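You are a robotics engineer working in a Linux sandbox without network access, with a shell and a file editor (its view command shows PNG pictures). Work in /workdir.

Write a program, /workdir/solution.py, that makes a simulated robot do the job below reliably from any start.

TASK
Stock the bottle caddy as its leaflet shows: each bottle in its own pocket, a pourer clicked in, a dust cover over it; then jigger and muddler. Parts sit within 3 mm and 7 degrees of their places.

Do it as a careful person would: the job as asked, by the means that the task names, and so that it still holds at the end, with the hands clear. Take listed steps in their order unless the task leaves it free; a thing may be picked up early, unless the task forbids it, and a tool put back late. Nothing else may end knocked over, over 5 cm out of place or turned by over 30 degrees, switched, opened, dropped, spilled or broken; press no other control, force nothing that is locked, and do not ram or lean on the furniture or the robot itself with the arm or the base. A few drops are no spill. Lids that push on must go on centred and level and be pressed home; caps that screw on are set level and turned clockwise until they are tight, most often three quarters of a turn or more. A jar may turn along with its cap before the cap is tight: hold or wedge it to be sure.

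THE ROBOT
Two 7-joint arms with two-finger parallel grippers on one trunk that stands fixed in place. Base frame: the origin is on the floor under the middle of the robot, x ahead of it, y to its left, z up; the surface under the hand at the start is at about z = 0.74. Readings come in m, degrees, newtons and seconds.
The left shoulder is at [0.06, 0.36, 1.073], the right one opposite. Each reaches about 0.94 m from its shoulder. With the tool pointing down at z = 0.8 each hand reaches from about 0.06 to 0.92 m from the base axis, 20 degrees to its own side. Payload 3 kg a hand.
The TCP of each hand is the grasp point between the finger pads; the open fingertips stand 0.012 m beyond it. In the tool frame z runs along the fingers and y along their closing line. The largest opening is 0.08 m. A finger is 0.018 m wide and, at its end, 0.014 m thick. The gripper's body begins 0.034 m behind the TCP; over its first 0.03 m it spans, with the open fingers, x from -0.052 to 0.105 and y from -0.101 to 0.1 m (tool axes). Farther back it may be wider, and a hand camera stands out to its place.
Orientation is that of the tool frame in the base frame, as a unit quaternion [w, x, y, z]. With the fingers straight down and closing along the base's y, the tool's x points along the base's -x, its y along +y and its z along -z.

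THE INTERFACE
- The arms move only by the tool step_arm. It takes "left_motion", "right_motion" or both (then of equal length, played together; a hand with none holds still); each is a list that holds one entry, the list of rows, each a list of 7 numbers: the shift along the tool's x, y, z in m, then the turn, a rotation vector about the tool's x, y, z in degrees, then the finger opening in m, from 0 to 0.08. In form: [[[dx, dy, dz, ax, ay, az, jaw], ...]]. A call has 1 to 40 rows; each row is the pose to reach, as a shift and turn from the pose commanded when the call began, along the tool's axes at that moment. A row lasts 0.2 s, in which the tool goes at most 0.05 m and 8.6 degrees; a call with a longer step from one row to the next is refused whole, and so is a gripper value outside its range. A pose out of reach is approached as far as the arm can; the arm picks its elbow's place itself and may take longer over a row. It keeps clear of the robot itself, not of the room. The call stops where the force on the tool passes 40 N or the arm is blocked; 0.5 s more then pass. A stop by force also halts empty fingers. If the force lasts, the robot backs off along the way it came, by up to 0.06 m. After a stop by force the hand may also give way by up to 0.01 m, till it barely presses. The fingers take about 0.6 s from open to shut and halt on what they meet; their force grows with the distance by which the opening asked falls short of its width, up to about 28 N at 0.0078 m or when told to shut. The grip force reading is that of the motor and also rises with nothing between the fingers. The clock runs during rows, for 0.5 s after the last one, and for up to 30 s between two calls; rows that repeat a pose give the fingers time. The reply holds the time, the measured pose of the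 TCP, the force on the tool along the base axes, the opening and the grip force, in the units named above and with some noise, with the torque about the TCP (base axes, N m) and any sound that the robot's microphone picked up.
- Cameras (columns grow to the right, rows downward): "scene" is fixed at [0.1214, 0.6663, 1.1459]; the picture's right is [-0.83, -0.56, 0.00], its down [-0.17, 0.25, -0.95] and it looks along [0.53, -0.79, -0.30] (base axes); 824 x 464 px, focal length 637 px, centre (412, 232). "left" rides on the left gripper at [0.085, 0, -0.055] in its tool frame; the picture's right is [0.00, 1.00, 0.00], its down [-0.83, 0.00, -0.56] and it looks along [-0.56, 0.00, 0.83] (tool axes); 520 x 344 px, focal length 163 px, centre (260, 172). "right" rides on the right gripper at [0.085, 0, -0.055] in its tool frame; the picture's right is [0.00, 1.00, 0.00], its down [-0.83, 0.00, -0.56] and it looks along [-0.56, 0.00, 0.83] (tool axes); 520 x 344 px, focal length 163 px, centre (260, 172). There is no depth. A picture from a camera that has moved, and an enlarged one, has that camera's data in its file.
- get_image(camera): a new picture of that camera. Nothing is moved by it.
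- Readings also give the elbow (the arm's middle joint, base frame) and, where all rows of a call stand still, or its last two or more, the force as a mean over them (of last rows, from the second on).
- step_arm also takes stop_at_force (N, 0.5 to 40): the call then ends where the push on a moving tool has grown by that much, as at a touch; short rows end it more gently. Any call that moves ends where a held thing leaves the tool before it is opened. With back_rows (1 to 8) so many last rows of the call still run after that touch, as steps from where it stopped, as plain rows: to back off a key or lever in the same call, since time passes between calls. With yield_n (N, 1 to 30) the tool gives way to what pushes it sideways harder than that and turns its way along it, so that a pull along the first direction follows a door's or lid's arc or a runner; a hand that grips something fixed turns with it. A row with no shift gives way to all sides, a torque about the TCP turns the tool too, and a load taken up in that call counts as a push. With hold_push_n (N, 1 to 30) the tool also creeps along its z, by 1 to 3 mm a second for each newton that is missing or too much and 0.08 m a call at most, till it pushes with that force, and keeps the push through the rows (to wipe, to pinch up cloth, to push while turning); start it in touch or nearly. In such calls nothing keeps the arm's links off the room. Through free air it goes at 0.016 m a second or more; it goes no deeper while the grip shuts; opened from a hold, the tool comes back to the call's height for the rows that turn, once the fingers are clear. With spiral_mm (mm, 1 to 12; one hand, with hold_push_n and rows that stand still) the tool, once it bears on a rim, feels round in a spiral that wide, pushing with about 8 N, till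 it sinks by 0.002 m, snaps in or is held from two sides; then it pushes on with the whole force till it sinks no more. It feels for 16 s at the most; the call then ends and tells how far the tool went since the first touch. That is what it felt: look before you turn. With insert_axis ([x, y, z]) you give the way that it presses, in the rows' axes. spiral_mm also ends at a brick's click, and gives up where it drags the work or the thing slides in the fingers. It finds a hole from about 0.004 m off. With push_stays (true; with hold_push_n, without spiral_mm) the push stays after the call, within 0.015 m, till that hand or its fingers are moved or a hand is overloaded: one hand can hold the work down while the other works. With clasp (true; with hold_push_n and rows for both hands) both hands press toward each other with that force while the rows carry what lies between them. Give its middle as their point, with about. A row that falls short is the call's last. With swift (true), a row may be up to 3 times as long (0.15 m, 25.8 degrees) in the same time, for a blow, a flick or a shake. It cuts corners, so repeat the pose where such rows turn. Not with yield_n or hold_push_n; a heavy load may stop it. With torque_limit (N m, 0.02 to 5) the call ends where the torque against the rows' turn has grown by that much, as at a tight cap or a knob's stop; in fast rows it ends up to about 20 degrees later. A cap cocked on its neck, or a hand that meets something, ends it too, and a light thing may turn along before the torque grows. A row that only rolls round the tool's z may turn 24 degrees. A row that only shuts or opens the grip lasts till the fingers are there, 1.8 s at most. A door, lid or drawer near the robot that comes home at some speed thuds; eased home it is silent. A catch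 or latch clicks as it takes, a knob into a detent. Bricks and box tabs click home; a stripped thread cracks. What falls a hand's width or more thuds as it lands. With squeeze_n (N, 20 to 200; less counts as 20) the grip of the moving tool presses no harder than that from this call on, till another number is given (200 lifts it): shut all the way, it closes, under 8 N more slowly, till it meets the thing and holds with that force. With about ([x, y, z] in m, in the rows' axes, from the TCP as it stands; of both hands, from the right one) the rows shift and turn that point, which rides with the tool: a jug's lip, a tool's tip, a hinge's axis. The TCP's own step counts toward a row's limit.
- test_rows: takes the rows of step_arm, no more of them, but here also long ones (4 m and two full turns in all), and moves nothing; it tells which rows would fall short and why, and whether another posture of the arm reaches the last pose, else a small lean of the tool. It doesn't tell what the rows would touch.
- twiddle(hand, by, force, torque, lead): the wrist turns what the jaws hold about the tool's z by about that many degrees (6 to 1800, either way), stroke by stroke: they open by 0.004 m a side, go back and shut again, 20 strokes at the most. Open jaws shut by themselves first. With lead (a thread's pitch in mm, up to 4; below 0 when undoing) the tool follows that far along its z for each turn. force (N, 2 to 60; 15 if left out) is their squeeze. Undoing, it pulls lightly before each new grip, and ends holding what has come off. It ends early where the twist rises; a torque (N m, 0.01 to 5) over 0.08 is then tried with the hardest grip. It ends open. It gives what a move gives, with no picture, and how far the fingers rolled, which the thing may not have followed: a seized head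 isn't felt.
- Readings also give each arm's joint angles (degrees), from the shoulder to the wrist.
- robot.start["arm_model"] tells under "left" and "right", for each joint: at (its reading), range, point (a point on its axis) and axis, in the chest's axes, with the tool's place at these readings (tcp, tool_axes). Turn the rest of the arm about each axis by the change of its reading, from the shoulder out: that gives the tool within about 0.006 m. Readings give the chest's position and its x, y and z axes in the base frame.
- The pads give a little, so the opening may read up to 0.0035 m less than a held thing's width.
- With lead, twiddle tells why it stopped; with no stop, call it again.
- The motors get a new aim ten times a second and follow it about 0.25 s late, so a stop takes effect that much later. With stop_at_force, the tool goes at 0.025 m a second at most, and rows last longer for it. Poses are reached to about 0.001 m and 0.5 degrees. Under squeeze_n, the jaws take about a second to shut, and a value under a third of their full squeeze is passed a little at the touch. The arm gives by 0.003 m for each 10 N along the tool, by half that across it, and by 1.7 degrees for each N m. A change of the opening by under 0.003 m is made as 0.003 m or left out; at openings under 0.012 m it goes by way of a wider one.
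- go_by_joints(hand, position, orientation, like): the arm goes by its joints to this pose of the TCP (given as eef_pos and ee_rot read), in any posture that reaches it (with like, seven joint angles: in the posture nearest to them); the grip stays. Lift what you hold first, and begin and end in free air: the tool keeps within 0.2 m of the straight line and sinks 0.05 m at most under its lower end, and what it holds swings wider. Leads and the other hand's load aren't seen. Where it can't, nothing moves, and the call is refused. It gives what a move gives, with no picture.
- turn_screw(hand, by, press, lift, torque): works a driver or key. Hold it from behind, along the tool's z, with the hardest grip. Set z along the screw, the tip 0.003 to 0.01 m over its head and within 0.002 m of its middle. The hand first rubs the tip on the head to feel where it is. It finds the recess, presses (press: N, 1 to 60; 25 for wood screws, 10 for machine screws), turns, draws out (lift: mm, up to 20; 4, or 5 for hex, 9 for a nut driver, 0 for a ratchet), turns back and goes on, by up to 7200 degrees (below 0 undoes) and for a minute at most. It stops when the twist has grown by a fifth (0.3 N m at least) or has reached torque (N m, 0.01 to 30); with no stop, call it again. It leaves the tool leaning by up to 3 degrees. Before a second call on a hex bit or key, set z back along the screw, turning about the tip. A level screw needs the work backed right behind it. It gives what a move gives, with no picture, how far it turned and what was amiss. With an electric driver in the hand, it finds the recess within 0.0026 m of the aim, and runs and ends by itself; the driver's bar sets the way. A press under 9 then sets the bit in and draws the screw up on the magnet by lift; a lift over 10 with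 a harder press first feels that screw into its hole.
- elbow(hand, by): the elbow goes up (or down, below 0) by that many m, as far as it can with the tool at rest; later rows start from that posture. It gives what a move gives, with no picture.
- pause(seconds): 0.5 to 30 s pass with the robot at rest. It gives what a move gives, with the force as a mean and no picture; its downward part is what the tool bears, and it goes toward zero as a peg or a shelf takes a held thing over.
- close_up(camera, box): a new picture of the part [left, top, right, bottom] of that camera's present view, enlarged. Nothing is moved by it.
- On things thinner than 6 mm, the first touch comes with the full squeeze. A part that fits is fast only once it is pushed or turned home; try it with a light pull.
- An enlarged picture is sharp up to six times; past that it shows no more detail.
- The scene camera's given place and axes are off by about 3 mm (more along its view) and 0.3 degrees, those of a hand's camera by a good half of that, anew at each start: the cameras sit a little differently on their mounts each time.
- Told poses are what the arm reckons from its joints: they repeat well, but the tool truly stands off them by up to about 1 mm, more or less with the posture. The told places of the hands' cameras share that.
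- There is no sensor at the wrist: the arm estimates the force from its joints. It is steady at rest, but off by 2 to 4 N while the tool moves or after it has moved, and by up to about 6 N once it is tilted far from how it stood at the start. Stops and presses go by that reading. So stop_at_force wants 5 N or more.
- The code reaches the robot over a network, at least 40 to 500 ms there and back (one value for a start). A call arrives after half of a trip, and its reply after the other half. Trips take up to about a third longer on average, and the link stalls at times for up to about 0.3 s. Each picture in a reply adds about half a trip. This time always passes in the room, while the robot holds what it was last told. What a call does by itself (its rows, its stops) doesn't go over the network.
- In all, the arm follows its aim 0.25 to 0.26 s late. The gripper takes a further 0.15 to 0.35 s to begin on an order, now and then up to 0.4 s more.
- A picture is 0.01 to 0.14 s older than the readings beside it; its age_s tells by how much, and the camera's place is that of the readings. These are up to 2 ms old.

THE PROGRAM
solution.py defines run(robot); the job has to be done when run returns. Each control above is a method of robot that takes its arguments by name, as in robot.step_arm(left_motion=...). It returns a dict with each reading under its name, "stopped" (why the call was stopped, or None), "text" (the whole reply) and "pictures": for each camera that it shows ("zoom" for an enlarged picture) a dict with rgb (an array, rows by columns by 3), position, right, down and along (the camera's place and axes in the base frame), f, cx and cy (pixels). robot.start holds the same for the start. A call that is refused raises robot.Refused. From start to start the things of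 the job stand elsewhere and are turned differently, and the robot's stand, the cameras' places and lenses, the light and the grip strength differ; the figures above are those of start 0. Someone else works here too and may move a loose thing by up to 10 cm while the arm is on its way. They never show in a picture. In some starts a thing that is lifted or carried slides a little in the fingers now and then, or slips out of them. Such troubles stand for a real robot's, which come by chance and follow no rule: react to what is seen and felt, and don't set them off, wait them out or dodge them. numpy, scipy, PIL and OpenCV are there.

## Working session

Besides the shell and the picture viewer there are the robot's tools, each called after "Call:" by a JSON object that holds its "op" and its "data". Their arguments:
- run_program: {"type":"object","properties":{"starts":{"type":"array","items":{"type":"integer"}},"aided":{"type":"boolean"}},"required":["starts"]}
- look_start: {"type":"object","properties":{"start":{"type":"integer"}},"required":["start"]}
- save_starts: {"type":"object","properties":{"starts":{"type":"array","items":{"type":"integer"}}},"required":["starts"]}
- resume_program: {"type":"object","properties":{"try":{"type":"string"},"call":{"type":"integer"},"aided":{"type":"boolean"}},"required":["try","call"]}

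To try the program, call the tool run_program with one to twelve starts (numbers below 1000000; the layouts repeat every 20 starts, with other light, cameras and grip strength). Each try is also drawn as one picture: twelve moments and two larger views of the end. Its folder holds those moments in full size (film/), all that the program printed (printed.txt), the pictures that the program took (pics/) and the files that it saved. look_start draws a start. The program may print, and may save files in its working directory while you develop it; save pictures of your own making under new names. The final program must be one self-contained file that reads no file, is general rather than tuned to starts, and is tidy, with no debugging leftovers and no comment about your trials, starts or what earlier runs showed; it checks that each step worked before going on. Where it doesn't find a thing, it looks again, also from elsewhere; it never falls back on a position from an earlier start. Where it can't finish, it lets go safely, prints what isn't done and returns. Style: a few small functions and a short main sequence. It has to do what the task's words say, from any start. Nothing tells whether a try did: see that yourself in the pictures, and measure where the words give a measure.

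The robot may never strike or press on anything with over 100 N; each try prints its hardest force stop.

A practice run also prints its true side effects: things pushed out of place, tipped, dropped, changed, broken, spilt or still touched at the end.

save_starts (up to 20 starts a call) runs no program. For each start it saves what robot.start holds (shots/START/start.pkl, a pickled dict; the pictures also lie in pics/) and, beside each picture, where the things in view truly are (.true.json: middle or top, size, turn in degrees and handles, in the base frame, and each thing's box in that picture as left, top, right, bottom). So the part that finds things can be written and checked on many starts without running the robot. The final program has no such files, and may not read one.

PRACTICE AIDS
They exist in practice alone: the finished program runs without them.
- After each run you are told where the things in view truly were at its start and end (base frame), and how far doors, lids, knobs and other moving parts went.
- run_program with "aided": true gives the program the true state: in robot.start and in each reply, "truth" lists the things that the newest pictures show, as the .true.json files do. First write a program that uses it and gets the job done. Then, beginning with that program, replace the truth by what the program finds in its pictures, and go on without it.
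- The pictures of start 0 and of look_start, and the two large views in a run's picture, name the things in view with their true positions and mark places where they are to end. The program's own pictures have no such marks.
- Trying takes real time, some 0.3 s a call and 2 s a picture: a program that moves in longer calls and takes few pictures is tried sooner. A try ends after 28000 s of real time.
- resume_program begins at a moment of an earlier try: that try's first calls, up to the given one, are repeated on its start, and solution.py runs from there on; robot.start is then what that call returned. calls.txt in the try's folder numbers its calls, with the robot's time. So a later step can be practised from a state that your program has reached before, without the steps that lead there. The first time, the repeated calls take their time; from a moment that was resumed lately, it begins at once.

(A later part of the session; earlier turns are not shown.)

```bash
cd /workdir; cat src/h_plan.py src/i_handle.py
```

```text
# ---------------------------------------------------------------- choosing an arm and a grip

class Grip:
    """Ways to hold a thing at one place: tool poses in its frame for several tilts from its axis (mm, degrees)."""

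    def __init__(self, height, width, tilts, cost=0, play=14, lift=0, side=0, skew=0):
        tilts = np.unique([*tilts, *np.negative(tilts)])
        self.width, self.jaw, self.costs = width / 1000, (width + play) / 1000, cost + abs(tilts) / 40
        places = np.outer(np.sign(tilts), (lift, 0, 0)) + (0, side, height)
        self.poses = shift(places / 1000) @ turn(X, skew) @ turn(Y, tilts) @ DOWN


UPRIGHT, LEVEL = (0, 15, 30, 45), (60, 75, 90)
GRIPS = {
    **dict.fromkeys(BOTTLES, [Grip(143, 25, UPRIGHT, play=22), Grip(85, 48, LEVEL[1:], 3)]),
    "cover": [Grip(45, 32, UPRIGHT + LEVEL), Grip(45, 32, UPRIGHT + LEVEL, 1, play=8)],
    "jigger": [Grip(68, 42, UPRIGHT[:3]), Grip(30, 24, LEVEL, 3, play=26, lift=4)],
    "muddler": [Grip(122, 22, UPRIGHT), Grip(75, 18, LEVEL, 3, lift=4)],
    "pourer": [Grip(28, 25, (45, 60, 75), lift=4), Grip(28, 25, (45, 60, 75), 1, play=7, lift=4)],
}
SHIFTING_GRIPS = [  # these serve only to move a pourer to a better place
    Grip(28, 25, (90, 105, 120), play=10, lift=4), Grip(12, 17, (60, 75, 90, 105, 120), 1, play=10, lift=4),
    Grip(46, 8, (75, 90, 105, 120), 8, play=16, lift=5),
    *[Grip(16, 37, (60, 75, 90, 105, 120), 2, play=10, lift=4, side=5.5 * sign, skew=62 * sign) for sign in (-1, 1)],
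]


DETOUR = 6  # the cost of handling a thing once more


class Plan:
    """One arm takes a thing with a grasp and brings it to a goal, once the blockers are out of the way."""

    def __init__(self, cost, arm, thing, goal, grip, grasp, joints, blockers):
        self.cost, self.arm, self.thing, self.goal = cost, arm, thing, goal
        self.grip, self.grasp, self.joints, self.blockers = grip, grasp, joints, blockers


def cheapest(plans):
    return min(filter(None, plans), key=lambda way: way.cost, default=None)


def best_spins(arm, space, frame, grasps, jaw, hurdles=()):
    """For each grasp of a thing at a pose the best turn about its axis: cost, grasp, joint angles, hurdles met."""
    turned = (SPINS @ grasps[:, None]).reshape(-1, 4, 4)
    costs, joints = rate(arm, space, frame @ turned, jaw)
    usable, met = np.isfinite(costs), np.zeros((len(turned), len(hurdles)), bool)
    points = np.concatenate([apply(frame @ turned[usable], hand(jaw)), arm.links(joints[usable])], 1)
    for k, hurdle in enumerate(hurdles):
        close = hurdle.intrusions(points)
        met[usable, k] = close[:, 1] > 0
        costs[usable] += np.where(close[:, 1], DETOUR, np.minimum(crowding(close), DETOUR / 2))
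    best = costs.reshape(len(grasps), -1).argmin(1) + len(SPINS) * np.arange(len(grasps))
    return costs[best], turned[best], joints[best], met[best]


def plan(bench, thing, goal, grips, pose=None):
    """The best way to take a thing (from another pose, if one is given) and bring it to a goal, if there is one."""
    pose, plans = thing.pose if pose is None else pose, []
    near = [other for other in bench.loose() if other is not thing and length(other.pose[:3, 3] - pose[:3, 3]) < 0.25]
    hurdles = [Space(other.solids()) for other in near]
    for arm in bench.arms:
        before, after = bench.space(arm, thing, *near), bench.space(arm, thing)
        for grip in grips:
            costs, grasps, joints, met = best_spins(arm, before, pose, grip.poses, grip.jaw, hurdles)
            usable = np.isfinite(costs)
            if usable.any():
                costs[usable] += best_spins(arm, after, goal, grasps[usable], grip.jaw)[0]
            costs += grip.costs + bench.doubts(pose @ grasps)
            plans += [Plan(costs[k], arm, thing, goal, grip, grasps[k], joints[k], list(itertools.compress(near, met[k])))
                      for k in np.flatnonzero(np.isfinite(costs))]
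    return cheapest(plans)


def free_places(bench, thing):
    """Bare places on the table, the roomiest first, away from the pourers that are still to be taken."""
    caddy, (front, right) = bench.one("caddy").pose[:3, 3], bench.one("table").pose[:2, 3]
    places = grid(np.arange(front + 0.06, caddy[0] + 0.05, 0.02), np.arange(right + 0.12, caddy[1] + 0.3, 0.02)).reshape(-1, 3)
    space, others = bench.space(None, thing), [other for other in bench.loose() if other.kind == "pourer" and other is not thing]
    room = cv2.distanceTransform(np.uint8(space.levels[..., 0] <= TABLE), cv2.DIST_L2, 5)[tuple(space.cells(places).T[::-1])] * space.CELL
    value = np.minimum(room, 0.12) - 0.03 * length(places - thing.pose[:3, 3])
    for other in others:
        value -= np.maximum(0, 0.16 - length(places - other.pose[:3, 3]))
    value[(room < 0.045) | (length(places - thing.pose[:3, 3]) < 0.05)] = -np.inf
    while np.isfinite(value.max()):
        best = places[np.argmax(value)]
        yield best
        value[length(places - best) < 0.07] = -np.inf


def detour(bench, thing, goal):
    """A way to put a thing down elsewhere, so that it can go on to the goal from there (None: just out of the way)."""
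    grips = GRIPS[thing.kind]
    attitudes = lying(thing.kind, 45) if thing.kind == "pourer" else np.eye(4)[None]
    for place in itertools.islice(free_places(bench, thing), 6):
        stops = [(0, stop) for stop in shift(place) @ attitudes]
        if goal is not None:
            onward = [(plan(bench, thing, goal, grips[:1], stop), stop) for _, stop in stops]
            stops = sorted([(way.cost, stop) for way, stop in onward if way and not way.blockers], key=lambda pair: pair[0])
        for cost, stop in stops[:3]:
            way = plan(bench, thing, stop, grips + SHIFTING_GRIPS * (thing.kind == "pourer"))
            if way:
                way.cost += cost + DETOUR / 2
                return way


def next_move(bench, kind, goal):
    things = [thing for thing in bench.loose() if thing.kind == kind]
    if not things:
        raise Lost(f"no {kind} is to be seen")
    return first_move(bench, things, goal, 3)


def first_move(bench, things, goal, depth):
    """What to do first so that one of these things gets to the goal (None: just out of the way)."""
    way = None if goal is None else cheapest(plan(bench, thing, goal, GRIPS[thing.kind]) for thing in things)
    if way is None or way.blockers:
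        way = cheapest([way, *(detour(bench, thing, goal) for thing in things)])
    if way is None or way.blockers and not depth:
        raise Lost(f"no way to take the {things[0].kind}")
    return first_move(bench, way.blockers, None, depth - 1) if way.blockers else way


# ---------------------------------------------------------------- taking a thing and putting it down

HOVER = 0.045
ENTRIES = {**dict.fromkeys(BOTTLES, 0.032), "pourer": 0.011, "cover": 0.052, "jigger": 0.008, "muddler": 0.034}


def surroundings(thing, margin=0.01):
    return (thing.cloud()[:, None] + margin * np.array([X, Y, -X, -Y])).reshape(-1, 3)


def locate(thing, view):
    """The likeness, pose and shape of a thing that rests within a centimetre of its supposed place."""
    shape, steps, pivot = SHAPES[thing.kind], np.arange(-0.01, 0.011, 0.002), shift(thing.cloud().mean(0))
    turns = turn(Z, [0] if angle(thing.pose[:3, 2], Z) < 45 else np.arange(-16, 17, 4))
    poses = shift(grid(steps, steps, 0).reshape(-1, 1, 3)) @ pivot @ turns @ inv(pivot) @ thing.pose
    value, pose = best_fit(shape, likeliest(shape, poses, [view]), [view], level(thing.pose))
    if thing.kind != "pourer":
        return value, pose, shape
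    play = freedom(shift(0.027 * Z), (1, 1, 2), (3, 3, 15))
    value, rolled = best_fit(SHAPES["spout"], pose @ SPINS[::2], [view], play)
    pose = nearest_spin(rolled, pose)
    return value, pose, SHAPES["spout"].turned(inv(pose) @ rolled)


def spot(arm, thing):
    """Looks closely at a thing, corrects its pose and tells whether it is there."""
    value, pose, shape = locate(thing, arm.look(surroundings(thing, 0.015)))
    note("spot", thing, value, pose)
    if value > ALIKE:
        thing.pose, thing.shape = pose, shape
    return value > ALIKE


def see_load(arm):
    """Measures how the load sits between the fingers, where it may slide and swivel."""
    shape, pinch = arm.load.shape, arm.pose
    arm.load.pose = pinch @ arm.hold
    view = arm.look(surroundings(arm.load))
    slides = shift(np.outer(np.arange(-0.008, 0.009, 0.002), arm.hold[:3, 2]))
    poses = (pinch @ slides[:, None] @ turn(Y, np.arange(-15, 16, 1.5)) @ arm.hold).reshape(-1, 4, 4)
    play = freedom(inv(arm.hold), (1, 0.5, 1.5), (0.5, 3, 0.5))
    value, pose = best_fit(shape, [arm.load.pose, *likeliest(shape, poses, [view], 2)], [view], play)
    note("load", arm, value, pose)
    if value > ALIKE / 2:
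        arm.load.pose, arm.hold = pose, inv(pinch) @ pose


def see_caddy(bench, arm):
    """Corrects the pose of the caddy and its stock as this arm sees it."""
    caddy = bench.one("caddy")
    view = arm.look(np.concatenate([thing.cloud() for thing in bench.things if thing.stocked or thing is caddy]))
    value, pose = best_fit(caddy.shape, [caddy.pose], [view], level(caddy.pose, 1.5, 0.5))
    note("recaddy", caddy, value, pose)
    if value < ALIKE / 2:
        raise Lost("the caddy is not where it was")
    bench.move(caddy, pose)


def lower(arm, pose):
    """Goes gently down to a pose and tells how far above it the tool came to rest."""
    for _ in range(3):
        if arm.move(pose, speed=0.025, rest=2, stop_at_force=10) or length(arm.force) > 5:
            break
    note("lower", arm, pose)
    return arm.pose[2, 3] - pose[2, 3]


def close_on(arm, pose, grip, gently):
    """Lowers the open fingers from above a pose and shuts them; leaves again if they miss."""
    arm.move(above(pose, arm.aim[2, 3] - pose[2, 3]), speed=0.05)
    if lower(arm, pose) < 0.004:
        arm.move(jaw=0, rest=2, squeeze_n=20 if gently else 200)
        note("closed", arm.width, grip.width)
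        if abs(arm.width - grip.width) < 0.005:
            return
    let_go(arm, grip)
    raise Lost("the fingers missed")


def let_go(arm, grip):
    arm.move(jaw=grip.jaw, rest=2)
    arm.load = None
    arm.move(above(arm.aim, HOVER), speed=0.05)


def take(bench, way):
    """Takes a thing as planned, and tells whether it was there."""
    arm, thing = way.arm, way.thing
    arm.move(jaw=way.grip.jaw)
    travel(bench, arm, above(thing.pose @ way.grasp, HOVER), way.joints)
    if not spot(arm, thing):
        return False
    bench.failures.append(thing.pose @ way.grasp)
    close_on(arm, thing.pose @ way.grasp, way.grip, thing.kind in ("cover", "jigger"))
    arm.load, arm.hold, arm.grip, thing.origin = thing, inv(way.grasp), way.grip, thing.pose
    if not arm.move(above(arm.aim, HOVER), speed=0.05):
        raise Lost(f"the {thing.kind} did not come along")
    bench.failures.pop()
    return True


def set_in(bench, arm, goal, entry):
    """Lowers the load to its goal, which a function tells, and tells whether it got there."""
    see_load(arm)
    if entry:
        see_caddy(bench, arm)
    pose = nearest_spin(goal(), arm.load.pose) @ inv(arm.hold)
    arm.move(above(pose, entry + 0.012), speed=0.05)
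    short = lower(arm, above(pose, -0.001))
    if short > 0.004:
        arm.move(above(pose, entry + 0.015), speed=0.05)
    return short <= 0.004


def put(bench, arm, goal, entry):
    """Brings the load to a goal that lies `entry` deep in its seat, and lets go."""
    thing, grip = arm.load, arm.grip
    (cost,), (grasp,), (joints,), _ = best_spins(arm, bench.space(arm, thing), goal(), inv(arm.hold)[None], grip.jaw)
    if not np.isfinite(cost):
        raise Trouble(f"no way to put down the {thing.kind}")
    travel(bench, arm, above(goal() @ grasp, entry + 0.015), joints)
    if not any(set_in(bench, arm, goal, entry) for _ in range(3)):
        raise Trouble(f"the {thing.kind} does not go into its place")
    thing.pose, thing.shape = goal(), SHAPES[thing.kind]
    let_go(arm, grip)


def set_down(bench, arm, pose):
    """Puts the load on the table and sees where it comes to rest."""
    thing = arm.load
    put(bench, arm, lambda: pose, 0)
    arm.wait(4 if thing.kind == "pourer" else 0.5)
    if not spot(arm, thing):
        seek(bench, thing)


def empty_hands(bench):
    """Puts whatever is still held back where it was taken from."""
    for arm in bench.arms:
        arm.wait(1)
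        if arm.load and arm.width > arm.grip.width - 0.006:
            put(bench, arm, lambda: arm.load.origin, 0)
        arm.load = None
```

```bash
cd /workdir; cat src/j_pourer.py src/z_main.py; cat devlog.py devrun.py
```

```text
# ---------------------------------------------------------------- turning a pourer and clicking it in

SEATED = 0.138  # how high a pourer's foot is in its bottle
PINCHES = [  # grips on the spout, and how they may be turned against its bend
    (Grip(51, 8, (0, 15, 30), play=22), turn(Z, [0, 180])),
    (Grip(50, 8, (45, 60), 3, play=22, lift=5), SPINS),
]


def see_spout(bench, spout, bottle):
    """Measures a pourer that stands in a bottle; gives the turn that its spout lacks, or None if there is none."""
    views, seat = two_views(bench, surroundings(spout), 0.04), shift(bottle.pose[:3, 3] + SEATED * Z)
    value, spout.pose = best_fit(spout.shape, seat @ SPINS[::2], views, freedom(np.eye(4), (1, 1, 2), (0, 0, 15)))
    note("spout", spout, value, spout.pose)
    if value > ALIKE:
        bottle.pose = shift(*spout.pose[:2, 3], bottle.pose[2, 3])
        bend = (inv(bench.one("caddy").pose) @ spout.pose)[:2, 0]
        return np.degrees(np.arctan2(-bend[0], -bend[1]))


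def plan_pinch(bench, spout, wanted):
    """The pinch with which most of a wanted turn can be made: cost, arm, grip, tool pose, joint angles, turn."""
    frame, options = spout.pose, []
    for arm, (grip, spins) in itertools.product(bench.arms, PINCHES):
        space, grasps = bench.space(arm, spout), (spins[:, None] @ grip.poses).reshape(-1, 4, 4)
        costs, joints = rate(arm, space, frame @ grasps, grip.jaw, rise=0.06)
        costs, postures, free = costs + np.tile(grip.costs, len(spins)), joints, np.isfinite(costs)
        for made in np.linspace(0, np.clip(wanted, -170, 170), 2 + int(abs(wanted) / 12))[1:]:
            postures, reached = arm.solve(frame @ turn(Z, made) @ grasps, postures)
            free &= reached & (space.intrusions(np.concatenate([
                arm.links(postures), apply(frame @ turn(Z, made) @ grasps, hand(grip.jaw))], 1))[:, 0] == 0)
            totals = costs + arm.strain(postures) + abs(wanted - made) / 12
            options += [(totals[k], arm, grip, frame @ grasps[k], joints[k], made) for k in np.flatnonzero(free)]
    if not options:
        raise Trouble("no way to take hold of the spout")
    return min(options, key=lambda option: option[0])


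def work_spout(bench, spout, wanted, press):
    """Pinches the spout and turns it by up to the wanted angle, or presses it home. Tells whether it clicked."""
    _, arm, grip, pose, joints, made = plan_pinch(bench, spout, wanted)
    note("pinch", arm.side, angle(pose[:3, 2], -Z), wanted, made)
    arm.move(jaw=grip.jaw)
    travel(bench, arm, above(pose, HOVER), joints)
    close_on(arm, pose, grip, True)
    axis = shift(spout.pose[:3, 3])
    arm.move(axis @ turn(Z, made) @ inv(axis) @ pose)
    clicked = False
    if press:
        arm.move(above(arm.aim, -0.025), speed=0.01, stop_at_force=32)
        clicked = "snap" in arm.reply["text"]
        note("press", arm, pose)
    let_go(arm, grip)
    return clicked


def click_in(bench, bottle):
    """Turns the spout of the pourer in a bottle to the caddy's right end and presses it home; tells whether there was one."""
    spout, clicked = Thing("spout", shift(bottle.pose[:3, 3] + SEATED * Z)), False
    spout.stocked = True
    bench.things = [thing for thing in bench.things if length(thing.pose[:3, 3] - spout.pose[:3, 3]) > 0.01] + [spout]
    for _ in range(9):
        wanted = see_spout(bench, spout, bottle)
        if wanted is None:
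            bench.things.remove(spout)
            return False
        if clicked:
            return True
        clicked = work_spout(bench, spout, wanted, abs(wanted) < 4)
    raise Trouble("the pourer does not click in")

# ---------------------------------------------------------------- the job

STEPS = [*((kind, kind) for kind in BOTTLES), *((kind, bottle) for kind in ("pourer", "cover") for bottle in BOTTLES),
         ("jigger", "jigger"), ("muddler", "muddler")]


def place_of(bench, kind, seat):
    """The pose at which a thing is let go in its seat."""
    if kind == seat:
        return bench.one("caddy").pose @ shift(np.divide(SEATS[seat], 1000))
    return above(shift(bench.one(seat).pose[:3, 3]), 0.149 if kind == "pourer" else 0.16)


def bring(bench, kind, seat):
    """Brings a thing of a kind to its seat, first moving whatever is in the way, and gives the arm that did it."""
    for _ in range(9):
        goal = place_of(bench, kind, seat)
        way = next_move(bench, kind, goal)
        note("plan", way, way.goal is goal)
        if not take(bench, way):
            seek(bench, way.thing)
        elif way.goal is goal:
            put(bench, way.arm, lambda: place_of(bench, kind, seat), ENTRIES[kind])
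            bench.things.remove(way.thing)
            return way.arm
        else:
            set_down(bench, way.arm, way.goal)
    raise Trouble(f"the way to the {kind} does not come free")


def confirm(bench, arm, kind, seat):
    """Checks by eye that a thing sits in its seat, and counts it as stocked."""
    goal, caddy = place_of(bench, kind, seat), bench.one("caddy")
    thing = Thing(kind, goal)
    views = [arm.look(surroundings(thing))] if arm else two_views(bench, surroundings(thing), 0.06)
    value, thing.pose = best_fit(thing.shape, [goal], views, freedom(np.eye(4), (2, 2, 1), (0.5, 0.5, 0)))
    note("spot", thing, value, thing.pose)
    if value < ALIKE or length(thing.cloud() - apply(goal, thing.shape.cloud())).max() > 0.004:
        return False
    thing.pose, thing.stocked = shift(*thing.pose[:2, 3], goal[2, 3]), True
    bench.things.append(thing)
    caddy.shape = caddy.shape.holding(thing.shape, (inv(caddy.pose) @ thing.pose)[:3, 3])
    return True


def stock(bench, kind, seat):
    """Does one step of the job; after any trouble it looks at everything anew and tries again."""
    for attempt in range(7):
        try:
            if attempt:
                empty_hands(bench)
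                overview(bench)
                if finish(bench, None, kind, seat):
                    return survey(bench)
                survey(bench)
            if finish(bench, bring(bench, kind, seat), kind, seat):
                return
        except (Trouble, bench.robot.Refused) as trouble:
            note("trouble", trouble)
    raise Trouble(f"gave up on the {kind}")


def finish(bench, arm, kind, seat):
    return click_in(bench, bench.one(seat)) if kind == "pourer" else confirm(bench, arm, kind, seat)


def run(robot):
    bench = Bench(robot)
    survey(bench)
    for kind, seat in STEPS:
        stock(bench, kind, seat)
    for arm in bench.arms:
        park(bench, arm)
np.set_printoptions(precision=4,suppress=True,linewidth=200)
def log(*a):
    with open('log.txt','a') as f: print(*a,file=f)
def extra(r): return [l for l in r['text'].split('\n') if not l.startswith(('left_','right_','chest','clock')) and 'joints allow' not in l]
def perr(A,B): return '%.1fmm %.2fdeg'%(1000*length(A[:3,3]-B[:3,3]),np.degrees(Rotation.from_matrix(A[:3,:3].T@B[:3,:3]).magnitude()))
import pickle,time
SHOTS=[]; TAG=['']
_look=Arm.look
def _logged_look(self,*a,**k):
    v=_look(self,*a,**k)
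    ok,png=cv2.imencode('.png',v.rgb)
    with open('views.pkl','ab') as f: pickle.dump(dict(side=self.side,tag=TAG[0],eef=self.pose,told=v.told,f=v.f,centre=v.centre,png=png,width=self.width,mount=self.camera.mount,clock=self.reply['clock']),f)
    return v
Arm.look=_logged_look
import traceback
NAMES={'white rum bottle':'rum','cacao liqueur bottle':'cacao','banana liqueur bottle':'banana','blue curacao bottle':'curacao','dust cover':'cover','brass jigger':'jigger','beech muddler':'muddler','bottle caddy':'caddy','pourer':'pourer','pourer drying block':'block'}
class Spy:
    def __init__(s,robot): s.r=robot; s.start=robot.start; s.Refused=robot.Refused; s.truth=[]; s.n=0; s.known={}; s.like=0; s.clock=0
    def __getattr__(s,name):
        f=getattr(s.r,name)
        def call(**k):
            s.n+=1
            try: r=f(**k)
            except s.Refused as e: log('  REFUSED',s.n,name,e,s.like); raise
            s.truth=r.get('truth') or s.truth; s.clock=r.get('clock',s.clock)
            heard=[l for l in r.get('text','').split('\n') if 'heard' in l]
            if (r.get('stopped') and 'stop_at_force' not in k) or heard: log('  !',s.n,name,str(r.get('stopped') or '')[:150 if 'stop_at_force' not in k else 0],*heard)
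            s.last=r
            if r.get('truth'): s.watch(r['truth'])
            return r
        return call
    def watch(s,truth):
        # log things that show up where none of that name was before (and are not near a hand)
        for t in truth:
            if t['name']=='cream charger': continue
            c=np.array(t['centre']); old=s.known.setdefault(t['name'],[])
            d=min([length(c-o) for o in old],default=9)
            if d>.0015:
                held=any(a.load and NAMES.get(t['name'])==a.load.kind and length(np.array(s.last.get(a.side+'_eef_pos',a.pose[:3,3]))-c)<.1 for a in BENCH[0].arms)
                if held and c[2]<.765: old.append(c)
                if not held:
                    if len(old)>=(4 if t['name'] in('pourer','dust cover') else 1) and not(c[2]>.79 and t.get('tilt',0)<3 and length((c-BENCH[0].one('caddy').pose[:3,3])[:2])<.13): log('  MOVED',s.n,t['name'],c,'by %.0f'%(d*1000),'tilt',t.get('tilt',0))
                    old.append(c)
BENCH=[None]; _init=Bench.__init__
def _binit(b,r): BENCH[0]=b; _init(b,r)
Bench.__init__=_binit
def vs(kind,pose):
    kind={'spout':'pourer'}.get(kind,kind)
    c=apply(pose,[(0,0,{'caddy':.025,'pourer':.037}.get(kind,SHAPES[kind].cloud()[:,2].max()/2))])[0]
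    tr=[t for t in SPY.truth if NAMES.get(t['name'])==kind]
    if not tr: return '@%.3f,%.3f,%.3f tilt%.1f'%(*c,angle(pose[:3,2],Z))
    t=min(tr,key=lambda t:length(c-t['centre']))
    return 'e[%.1f %.1f %.1f] tilt%.1f/%s'%(*(c-t['centre'])*1000,angle(pose[:3,2],Z),t.get('tilt',0))+(' yaw%.0f/%.0f'%(np.degrees(np.arctan2(pose[1,0],pose[0,0])),t['yaw']) if kind=='pourer' else '')
def note(what,*a):
    if what=='swing': SPY.like=(a[0].joints.round(0),a[1].round(0)); return
    TAG[0]=what
    if what=='plan':
        w=a[0]; T=w.thing.pose@w.grasp
        log('#%d t%.0f %s'%(SPY.n,SPY.clock,'STOCK' if a[1] else 'SHIFT>%.2f,%.2f'%tuple(w.goal[:2,3])),w.thing.kind,w.thing.pose[:2,3].round(3),w.arm.side,'cost%.1f w%.0f tilt%.0f'%(w.cost,w.grip.width*1000,angle(T[:3,2],-Z)))
    elif what in('spot','recaddy','spout'): log('   ',what,'%.2f'%a[1],vs(a[0].kind,a[2]) if a[2] is not None else '')
    elif what=='load':
        d=inv(a[0].pose)@a[2]@inv(a[0].hold)
        log('    load %.2f'%a[1],vs(a[0].load.kind,a[2]),'slid',(d[:3,3]*1000).round(1),Rotation.from_matrix(d[:3,:3]).as_rotvec(degrees=True).round(1))
    elif what in('lower','press'):
        if what=='press' or a[0].reply['stopped'] or abs(a[0].pose[2,3]-a[1][2,3])>.002: log('   ',what,'%.1f'%(1000*(a[0].pose[2,3]-a[1][2,3])),'F',a[0].force.round(0),'stop' if a[0].reply['stopped'] else '')
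    elif what=='closed': log('    closed %.1f/%.0f'%(a[0]*1000,a[1]*1000))
    elif what=='trouble': log('trouble',SPY.n,repr(a[0])[:200])
    elif what in SHAPES:
        log('  see',what,*([float(v) for v,_ in a[0]] if isinstance(a[0],list) else a))
    else: log('   ',what,*[round(float(x),1) if isinstance(x,float) else x for x in a])
_run=run
def run(robot):
    global SPY
    SPY=Spy(robot); t0=time.time()
    try: _run(SPY)
    except Exception: log('EXC',*[l.strip()[:150] for l in traceback.format_exc().split('\n') if l.strip() and '^^' not in l and '~~' not in l][-7:])
    log('END calls',SPY.n,'clock',SPY.clock,'real %.0f'%(time.time()-t0))
```

```bash
cd /workdir; cat mock.py hook1.py sum.py dev.py t13.py; ls runs | tail -30
```

```text
"""python3 mock.py [layouts] : runs the whole program on a kinematic mock, perception stubbed"""
import sys,glob,os
for f in sorted(glob.glob('/workdir/src/[a-z]_*.py'))+['devlog.py','devrun.py']: exec(compile(open(f).read(),f,'exec'))
Arm.look=_look
VERBOSE=len(sys.argv)>2; LINES=[]
def log(*a):
    LINES.append(' '.join(map(str,a)))
    if VERBOSE: print(*a,flush=True)
def swinglog(a,q):
    T=a.forward(np.linspace(a.joints,q,30))[0][:,:3,3]; u=unit(T[-1]-T[0]); d=T-T[0]
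    if VERBOSE: print('     swing',a.side[0],(q-a.joints).round(0),'off %.2f sink %.2f'%(length(d-np.outer(d@u,u)).max(),min(T[0,2],T[-1,2])-T[:,2].min()),T[-1].round(2))
class Mock:
    class Refused(Exception): pass
    def __init__(s,n):
        s.start=pickle.load(open(f'/workdir/shots/{n}/start.pkl','rb')); s.state=dict(s.start); s.arms={k:Arm(s,k) for k in('left','right')}; s.snap=False
    def reply(s,text=''):
        for k,a in s.arms.items():
            s.state.update({k+'_eef_pos':a.pose[:3,3],k+'_ee_rot':np.roll(Rotation.from_matrix(a.pose[:3,:3]).as_quat(),1),k+'_joint angles':a.joints,k+'_gripper_width':a.width})
        return {**s.state,'stopped':None,'text':text}
    def go_by_joints(s,hand,position,orientation,like):
        a=s.arms[hand]; swinglog(a,np.array(like)); a.pose=shift(position); a.pose[:3,:3]=Rotation.from_quat(np.roll(orientation,-1)).as_matrix(); a.joints=np.array(like); return s.reply()
    def step_arm(s,**k):
        side='left' if 'left_motion' in k else 'right'; a=s.arms[side]; rows=np.array(k[side+'_motion'][0]); P=a.pose
        d=np.diff(np.r_[np.zeros((1,7)),rows],axis=0); assert len(rows)<=40 and length(d[:,:3]).max()<=.05 and length(d[:,3:6]).max()<=8.6
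        for r in (rows[len(rows)//2],rows[-1]):
            a.pose=P@shift(r[:3])@turn(r[3:6],1); q,ok=a.solve(a.pose[None],a.joints); a.joints=q[0]
        if not ok[0] and k.get('stop_at_force',0)<30: log('SHORT',side,a.pose[:3,3].round(3),q[0].round(0))
        a.width=rows[-1,6] or WIDTH[0]
        if k.get('stop_at_force',0)>30: return s.reply('heard: snap')
        return s.reply()
    def pause(s,seconds): return s.reply()
    def pic(s,camera):
        T=s.arms[camera].pose@s.arms[camera].lens.told
        return dict(rgb=np.random.randint(0,255,(34,52,3),np.uint8),f=16,cx=26,cy=17,right=T[:3,0],down=T[:3,1],along=T[:3,2],position=T[:3,3])
    def get_image(s,camera): return {'pictures':{camera:s.pic(camera)}}
    def close_up(s,camera,box): return {'pictures':{'zoom':s.pic(camera)}}
WIDTH=[0]; _close=close_on
def close_on(arm,pose,grip,*a): WIDTH[0]=grip.width; return _close(arm,pose,grip,*a)
def fit(shape,pose,*a,**k): return pose
def score(*a): return .2
def likeness(*a): return .2
def likeliest(shape,poses,*a): poses=poses.reshape(-1,4,4); return poses[len(poses)//2][None]
def search(shape,poses,views,*a,**k): poses=poses.reshape(-1,4,4); return [(.2,poses[len(poses)//2])]
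def agreement(e,shape,poses,views): return np.ones(len(poses))
def empty_hands(b): raise KeyboardInterrupt
def survey(b):
    b.things=[Thing(k,P) for k,P in pickle.load(open(f'v/things{N}.pkl','rb'))]; b.arms[0].set_berth(max(b.wall+.17,-.5))
_see=see_spout; _work=work_spout; RNG=np.random.default_rng(1)
def see_spout(b,spout,bottle):
    _see(b,spout,bottle); spout.err=getattr(spout,'err',RNG.uniform(-180,180))
    spout.pose=shift(spout.pose[:3,3])@turn(Z,np.degrees(np.arctan2(*b.one('caddy').pose[1::-1,0]))-90-spout.err); return spout.err
_pinch=plan_pinch
def plan_pinch(b,spout,w): o=_pinch(b,spout,w); spout.err-=o[-1]; return o
if 'HOOK' in os.environ: exec(open(os.environ['HOOK']).read())
for N in eval(sys.argv[1]):
    LINES.clear(); out=''
    try: run(Mock(N))
    except KeyboardInterrupt: pass
    for l in LINES:
        w=l.split()
        if l[0]=='#': out+=(' '+w[3][:2] if w[2]=='STOCK' else ' (%s%s)'%(w[3][:3],w[-2]))+w[-4][0].upper()+w[-3][4:-2]
        elif w[0]=='pinch': out+=',%s%.0f'%(w[1][0],float(w[2]))
        elif w[0] in('EXC','END','SHORT','trouble'): out+=' '+l[-200:]
    print(N,out,flush=True)
_travel=travel
def travel(bench,arm,pose,joints):
    try: _travel(bench,arm,pose,joints)
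    except Trouble:
        print('FAIL',arm.side,'from',arm.aim[:3,3].round(2),arm.joints.round(0),'to',pose[:3,3].round(2),joints.round(0),'tilt %.0f>%.0f'%(angle(arm.aim[:3,2],-Z),angle(pose[:3,2],-Z)),'wall %.2f'%bench.wall)
        space=bench.space(arm,arm.load); n=0
        for stops,postures in routes(arm,bench.wall,pose,joints):
            n+=1
            if n%5!=1: continue
            path=np.concatenate([np.linspace(a,b,3+int(abs(b-a).max()/1.5)) for a,b in zip(postures,postures[1:])])
            B=arm.body(path); H=space.heights(B); bw=arm.forward(path)[0][:,1,3]<bench.wall+.135
            bad=np.where(bw[:,None],H[...,0],H[...,-1])>B[...,2]; i=np.argmax(bad.sum(1)); j=np.flatnonzero(bad[i])
            nl=arm.links(path[:1]).shape[1]
            print('   h%.2f v%d worst@%d/%d n%d'%(stops[0][2,3],len(stops)-4,i,len(path),len(j)),'links' if j[0]<nl else 'hand',B[i,j].mean(0).round(2),'H%.2f'%H[i,j,-1].max())
        print('   routes',n); raise
"""sum.py N : compact digest of the logs of run N (default: last)"""
import sys,glob,re
ds=sorted(glob.glob('/workdir/runs/*_start*')); n=sys.argv[1] if len(sys.argv)>1 else ds[-1].split('/')[-1][:3]
for d in glob.glob(f'/workdir/runs/{int(n):03d}_start*'):
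    out=d.split('start')[-1]+':'
    for l in open(d+'/log.txt'):
        w=l.split()
        if not w: continue
        if l[0]=='#': out+=(' '+w[3][:2] if w[2]=='STOCK' else ' (%s%s)'%(w[3][:3],w[-2]))+w[-4][0].upper()+w[-1][4:]
        elif w[0]=='pinch': out+=',%s%.0f'%(w[1][0],float(w[2]))
        elif w[0]=='!' and 'snap' in l: out+='*'
        elif w[0] in('spot','load','recaddy','spout'):
            e=re.search(r'e\[(.*?)\]',l); e=max(abs(float(x)) for x in e.group(1).split()) if e else 0
            t=re.search(r'tilt([\d.]+)/(\d+)',l); t=abs(min(float(t.group(1)),180-float(t.group(1)))-min(float(t.group(2)),180-float(t.group(2)))) if t else 0
            sl=re.search(r'slid \[(.*?)\] \[(.*?)\]',l); sl=max(abs(float(x)) for x in (sl.group(1)+' '+sl.group(2)).split()) if sl else 0
            if float(w[1])<.11 or e>1.9 or t>3.5 or sl>3.5: out+='\n     '+' '.join(w)
        elif w[0]=='lower' and float(w[1])>2.5 or w[0] in('EXC','END','trouble','MOVED','REFUSED','!','DONE'): out+='\n     '+' '.join(w)[:220 if w[0]!='EXC' else 600]
    print(out)
import glob,sys,time
for f in sorted(glob.glob('/workdir/src/[a-y]_*.py')): exec(compile(open(f).read(),f,'exec'))
from data import truth,named,survey,LEAF
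from pic import load
from sheet import sheet
np.set_printoptions(precision=4,suppress=True,linewidth=200)
def overlay(view,items,scale=1,crop=None,gamma=.7):
    im=(255*(view.rgb/255.)**gamma).astype(np.uint8)
    im=cv2.resize(im,None,fx=scale,fy=scale,interpolation=cv2.INTER_CUBIC)
    allp=[]
    for shape,pose in items:
        _,px,n,w=[a[0] for a in view.outline(shape,pose[None])]
        for p,nn,ww in zip(px,n,w):
            if ww>0:
                t=nn[::-1]*(1,-1)*min(ww*.2,2)
                a,b=((p-t)*scale-.5)*16,((p+t)*scale-.5)*16
                cv2.line(im,tuple(a.astype(int)),tuple(b.astype(int)),(0,255,0),1,cv2.LINE_AA,4); allp.append(p*scale)
    if crop:
        if not allp: return np.zeros((crop,crop,3),np.uint8)
        allp=np.array(allp); c=(allp.min(0)+allp.max(0))/2
        im=cv2.getRectSubPix(im,(crop,crop),tuple(map(float,c)))
    return im
KIND={'white rum bottle':'rum','cacao liqueur bottle':'cacao','banana liqueur bottle':'banana','blue curacao bottle':'curacao','dust cover':'cover','brass jigger':'jigger','beech muddler':'muddler','bottle caddy':'caddy','pourer drying block':'block','pourer':'pourer','caddy leaflet':'leaflet'}
def true_things(s):
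    out=[]
    for t in truth(s):
        k=KIND.get(t['name'])
        if not k: continue
        c=np.array(t['centre'])
        if k in('caddy','block'): P=shift(c[0],c[1],TABLE)@turn(Z,t['yaw']+90)
        elif k=='pourer' or k=='leaflet': P=shift(c)
        else: P=shift(c[0],c[1],TABLE+(.01 if k=='muddler' else 0))
        out.append((k,P))
    return out
def views_of(s):
    cams={'L':Camera(),'R':Camera()}
    return [View(p,cams[h]) for p,h in zip(survey(s),'LRRRLLR')]
import pickle
def load_views(d,cams=None,own=False):
    cams=cams or {'left':Camera(),'right':Camera()}; out=[]
    with open(d+'/views.pkl','rb') as f:
        while True:
            try: r=pickle.load(f)
            except EOFError: break
            T=r['told'].copy(); T[:3,3]=apply(r['eef'],[(.085,0,-.055)])[0]
            cam=cams[r['side']]
            if own: cam=Camera(); cam.mount=r['mount']; cam.grey=r.get('grey')
            v=View(dict(rgb=cv2.imdecode(r['png'],1),f=r['f'],cx=r['centre'][0],cy=r['centre'][1],right=T[:3,0],down=T[:3,1],along=T[:3,2],position=T[:3,3]),cam)
            v.r=r; v.tag=r['tag']; v.side=r['side']; out.append(v)
    return out
def lying_at(x,y,z,yaw): return shift(x,y,z)@turn(Z,yaw)@turn(Y,90)
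class FakeRobot:
    def __init__(self,s): self.start=pickle.load(open(f'/workdir/shots/{s%20}/start.pkl','rb'))
def load_run(d):
    s=int(d.split('start')[-1]); b=Bench(FakeRobot(s))
    th,mounts=pickle.load(open(d+'/bench.pkl','rb'))
    b.things=[Thing(k,P) for k,P in th]
    V=[]
    with open(d+'/views.pkl','rb') as f:
        while True:
            try: r=pickle.load(f)
            except EOFError: break
            V.append(mkview(r,{a.side:a.camera for a in b.arms}[r['side']]))
    for a in b.arms: a.camera.mount=mounts[a.side]
    return s,b,V
def mkview(r,cam=None):
    T=r['told']
    if cam is None: cam=Camera(); cam.mount=r['mount']
    v=View(dict(rgb=cv2.imdecode(r['png'],1),f=r['f'],cx=r['centre'][0],cy=r['centre'][1],right=T[:3,0],down=T[:3,1],along=T[:3,2],position=T[:3,3]),cam)
    v.r=r; v.tag=r['tag']; v.side=r['side']; return v
def records(d):
    out=[]
    with open(d+'/views.pkl','rb') as f:
        while True:
            try: out.append(pickle.load(f))
            except EOFError: return out
def last(s): return sorted(glob.glob(f'/workdir/runs/*_start{s}'))[-1]
def tile(ims,cols,w=400,name='a'):
    ims=[cv2.resize(i,(w,int(w*i.shape[0]/i.shape[1])),interpolation=cv2.INTER_AREA) for i in ims]
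    ims+=[np.zeros_like(ims[0])]*(-len(ims)%cols)
    cv2.imwrite(f'/workdir/v/{name}.png',np.vstack([np.hstack(ims[i:i+cols]) for i in range(0,len(ims),cols)])[...,::-1])
import sys; __name__='x'
exec(open('t12.py').read())
def why(arm,space,poses,jaw):
    out=''
    cl=hand(jaw); fing=np.arange(len(cl))>=len(PALM)
    pts=apply(poses,cl); H=space.heights(pts)[...,0]; bad=H>pts[...,2]
    low,ok=arm.solve(poses); high,ok2=arm.solve(shift(.15*Z)@poses,low); lk=space.intrusions(arm.links(low))
    for c,h,a,b_,l,q in zip(bad,H,ok,ok2,lk,low):
        lim=[str(j+1) for j in range(7) if q[j]<=arm.low[j]+.01 or q[j]>=arm.high[j]-.01]
        out+=('W' if h[c].max()>1.5 else 'T' if h[c].max()<.7401 else 'P' if c[~fing].any() else 'F') if c.any() else (lim[-1] if lim else 'x') if not a else 'r' if not b_ else 'l' if l[0] else '.'
    return out
if len(sys.argv)>1:
 for s in eval(sys.argv[1]):
    b=load_bench(s); C=b.one('caddy').pose; print(s,C[:2,3],b.wall)
    seat=lambda k: C@shift(np.divide(SEATS[k],1000))
    for k in BOTTLES: b.one(k).pose=seat(k)
    for t in b.all('pourer'):
      print('  ',apply(t.pose,[(0,0,.027)])[0].round(3),'%4d'%round(np.degrees(np.arctan2(t.pose[1,2],t.pose[0,2]))),end=' ')
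      for arm in b.arms[:1]:
        sp=b.space(arm,t)
        for g in GRIPS['pourer']+SHIFTING_GRIPS:
          n=len(g.poses)//2
          print(why(arm,sp,np.array([t.pose@SPINS[0 if i<n else 12]@G for i,G in enumerate(g.poses)]),g.jaw),end=' ')
      print()
013_start61
013_start74
014_start60
014_start62
014_start63
014_start64
014_start65
014_start66
014_start67
014_start68
014_start69
014_start74
015_start70
015_start71
015_start72
015_start73
015_start74
015_start75
015_start76
015_start77
015_start78
015_start79
016_start10
017_start10
018_start10
019_start10
020_start10
021_start10
021_start2
021_start9
```

View /workdir/start0/pics/000_scene.png

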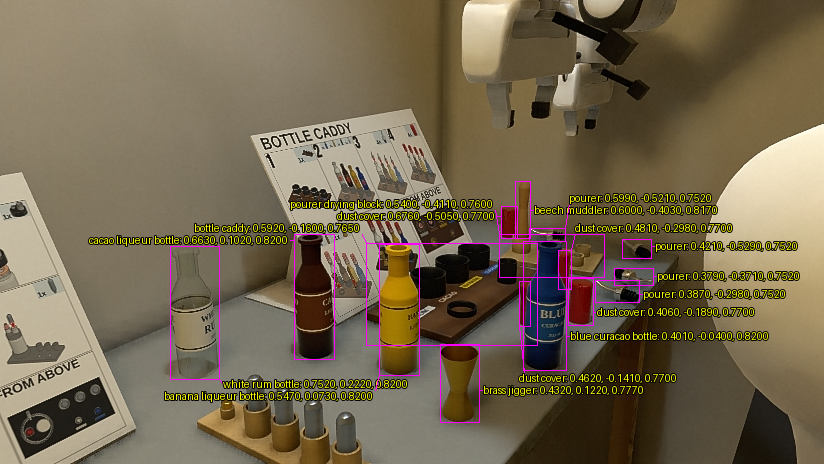

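```bash
cd /workdir; ls runs/021_start9 runs/021_start9/film | head -50; cat t12.py; ls v | head -50; python3 - <<'E'
import pickle,numpy as np
import matplotlib
print(matplotlib.__version__)
E
```

```text
runs/021_start9:
calls.txt
film
film.png
log.txt
pics
printed.txt
solution.py
views.pkl

runs/021_start9/film:
00_0s.png
01_34s.png
02_81s.png
03_151s.png
04_215s.png
05_298s.png
06_463s.png
07_668s.png
08_823s.png
09_961s.png
10_1194s.png
11_1332s.png
exec(open('dev.py').read())
def desc(p):
    T=p.thing.pose@p.grasp
    return '%s%.1f/%d'%(p.arm.side[0].upper(),p.cost,angle(T[:3,2],-Z))
def load_bench(s):
    b=Bench(FakeRobot(s)); b.things=[Thing(k,P) for k,P in pickle.load(open(f'v/things{s}.pkl','rb'))]
    b.arms[0].set_berth(max(b.wall+.17,-.5)); return b
def sim(b,kind,goal):
    out=''
    for _ in range(8):
        try: w=next_move(b,[t for t in b.loose() if t.kind==kind],goal)
        except Trouble as e: return out+' FAIL(%s)'%e,[t for t in b.loose() if t.kind==kind][0]
        w.thing.pose=w.goal
        if w.goal is goal: w.thing.stocked=True; return out+' '+desc2(w),w.thing
        out+=' (%s w%d>%.2f,%.2f)'%(w.thing.kind[:3],w.grip.width*1000,*w.goal[:2,3])
    return out+' LOOP',[t for t in b.loose() if t.kind==kind][0]
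desc2=lambda w:'%s%.0f'%(w.arm.side[0].upper(),w.cost)
if __name__=='__main__':
  for s in eval(sys.argv[1]):
    b=load_bench(s); C=b.one('caddy').pose; line=f'{s}:'; t0=time.time()
    seat=lambda k: C@shift(np.divide(SEATS[k],1000))
    for k in BOTTLES: line+=sim(b,k,seat(k))[0]
    line+=' |P'
    for k in BOTTLES:
        o,t=sim(b,'pourer',seat(k)@shift(0,0,.149)); line+=o
        b.things.remove(t); b.things.append(Thing('spout',seat(k)@shift(0,0,.138)@turn(Z,-90)))
    line+=' |C'
    for k in BOTTLES: line+=sim(b,'cover',seat(k)@shift(0,0,.16))[0]
    line+=' |'
    for k in ('jigger','muddler'): line+=sim(b,k,seat(k))[0]
    print(line,'%.0fs'%(time.time()-t0),flush=True)
a.png
b.png
c.png
things0.pkl
things1.pkl
things10.pkl
things11.pkl
things12.pkl
things13.pkl
things14.pkl
things15.pkl
things16.pkl
things17.pkl
things18.pkl
things19.pkl
things2.pkl
things3.pkl
things4.pkl
things5.pkl
things6.pkl
things7.pkl
things8.pkl
things9.pklTraceback (most recent call last):
  File "<stdin>", line 2, in <module>
ModuleNotFoundError: No module named 'matplotlib'
```

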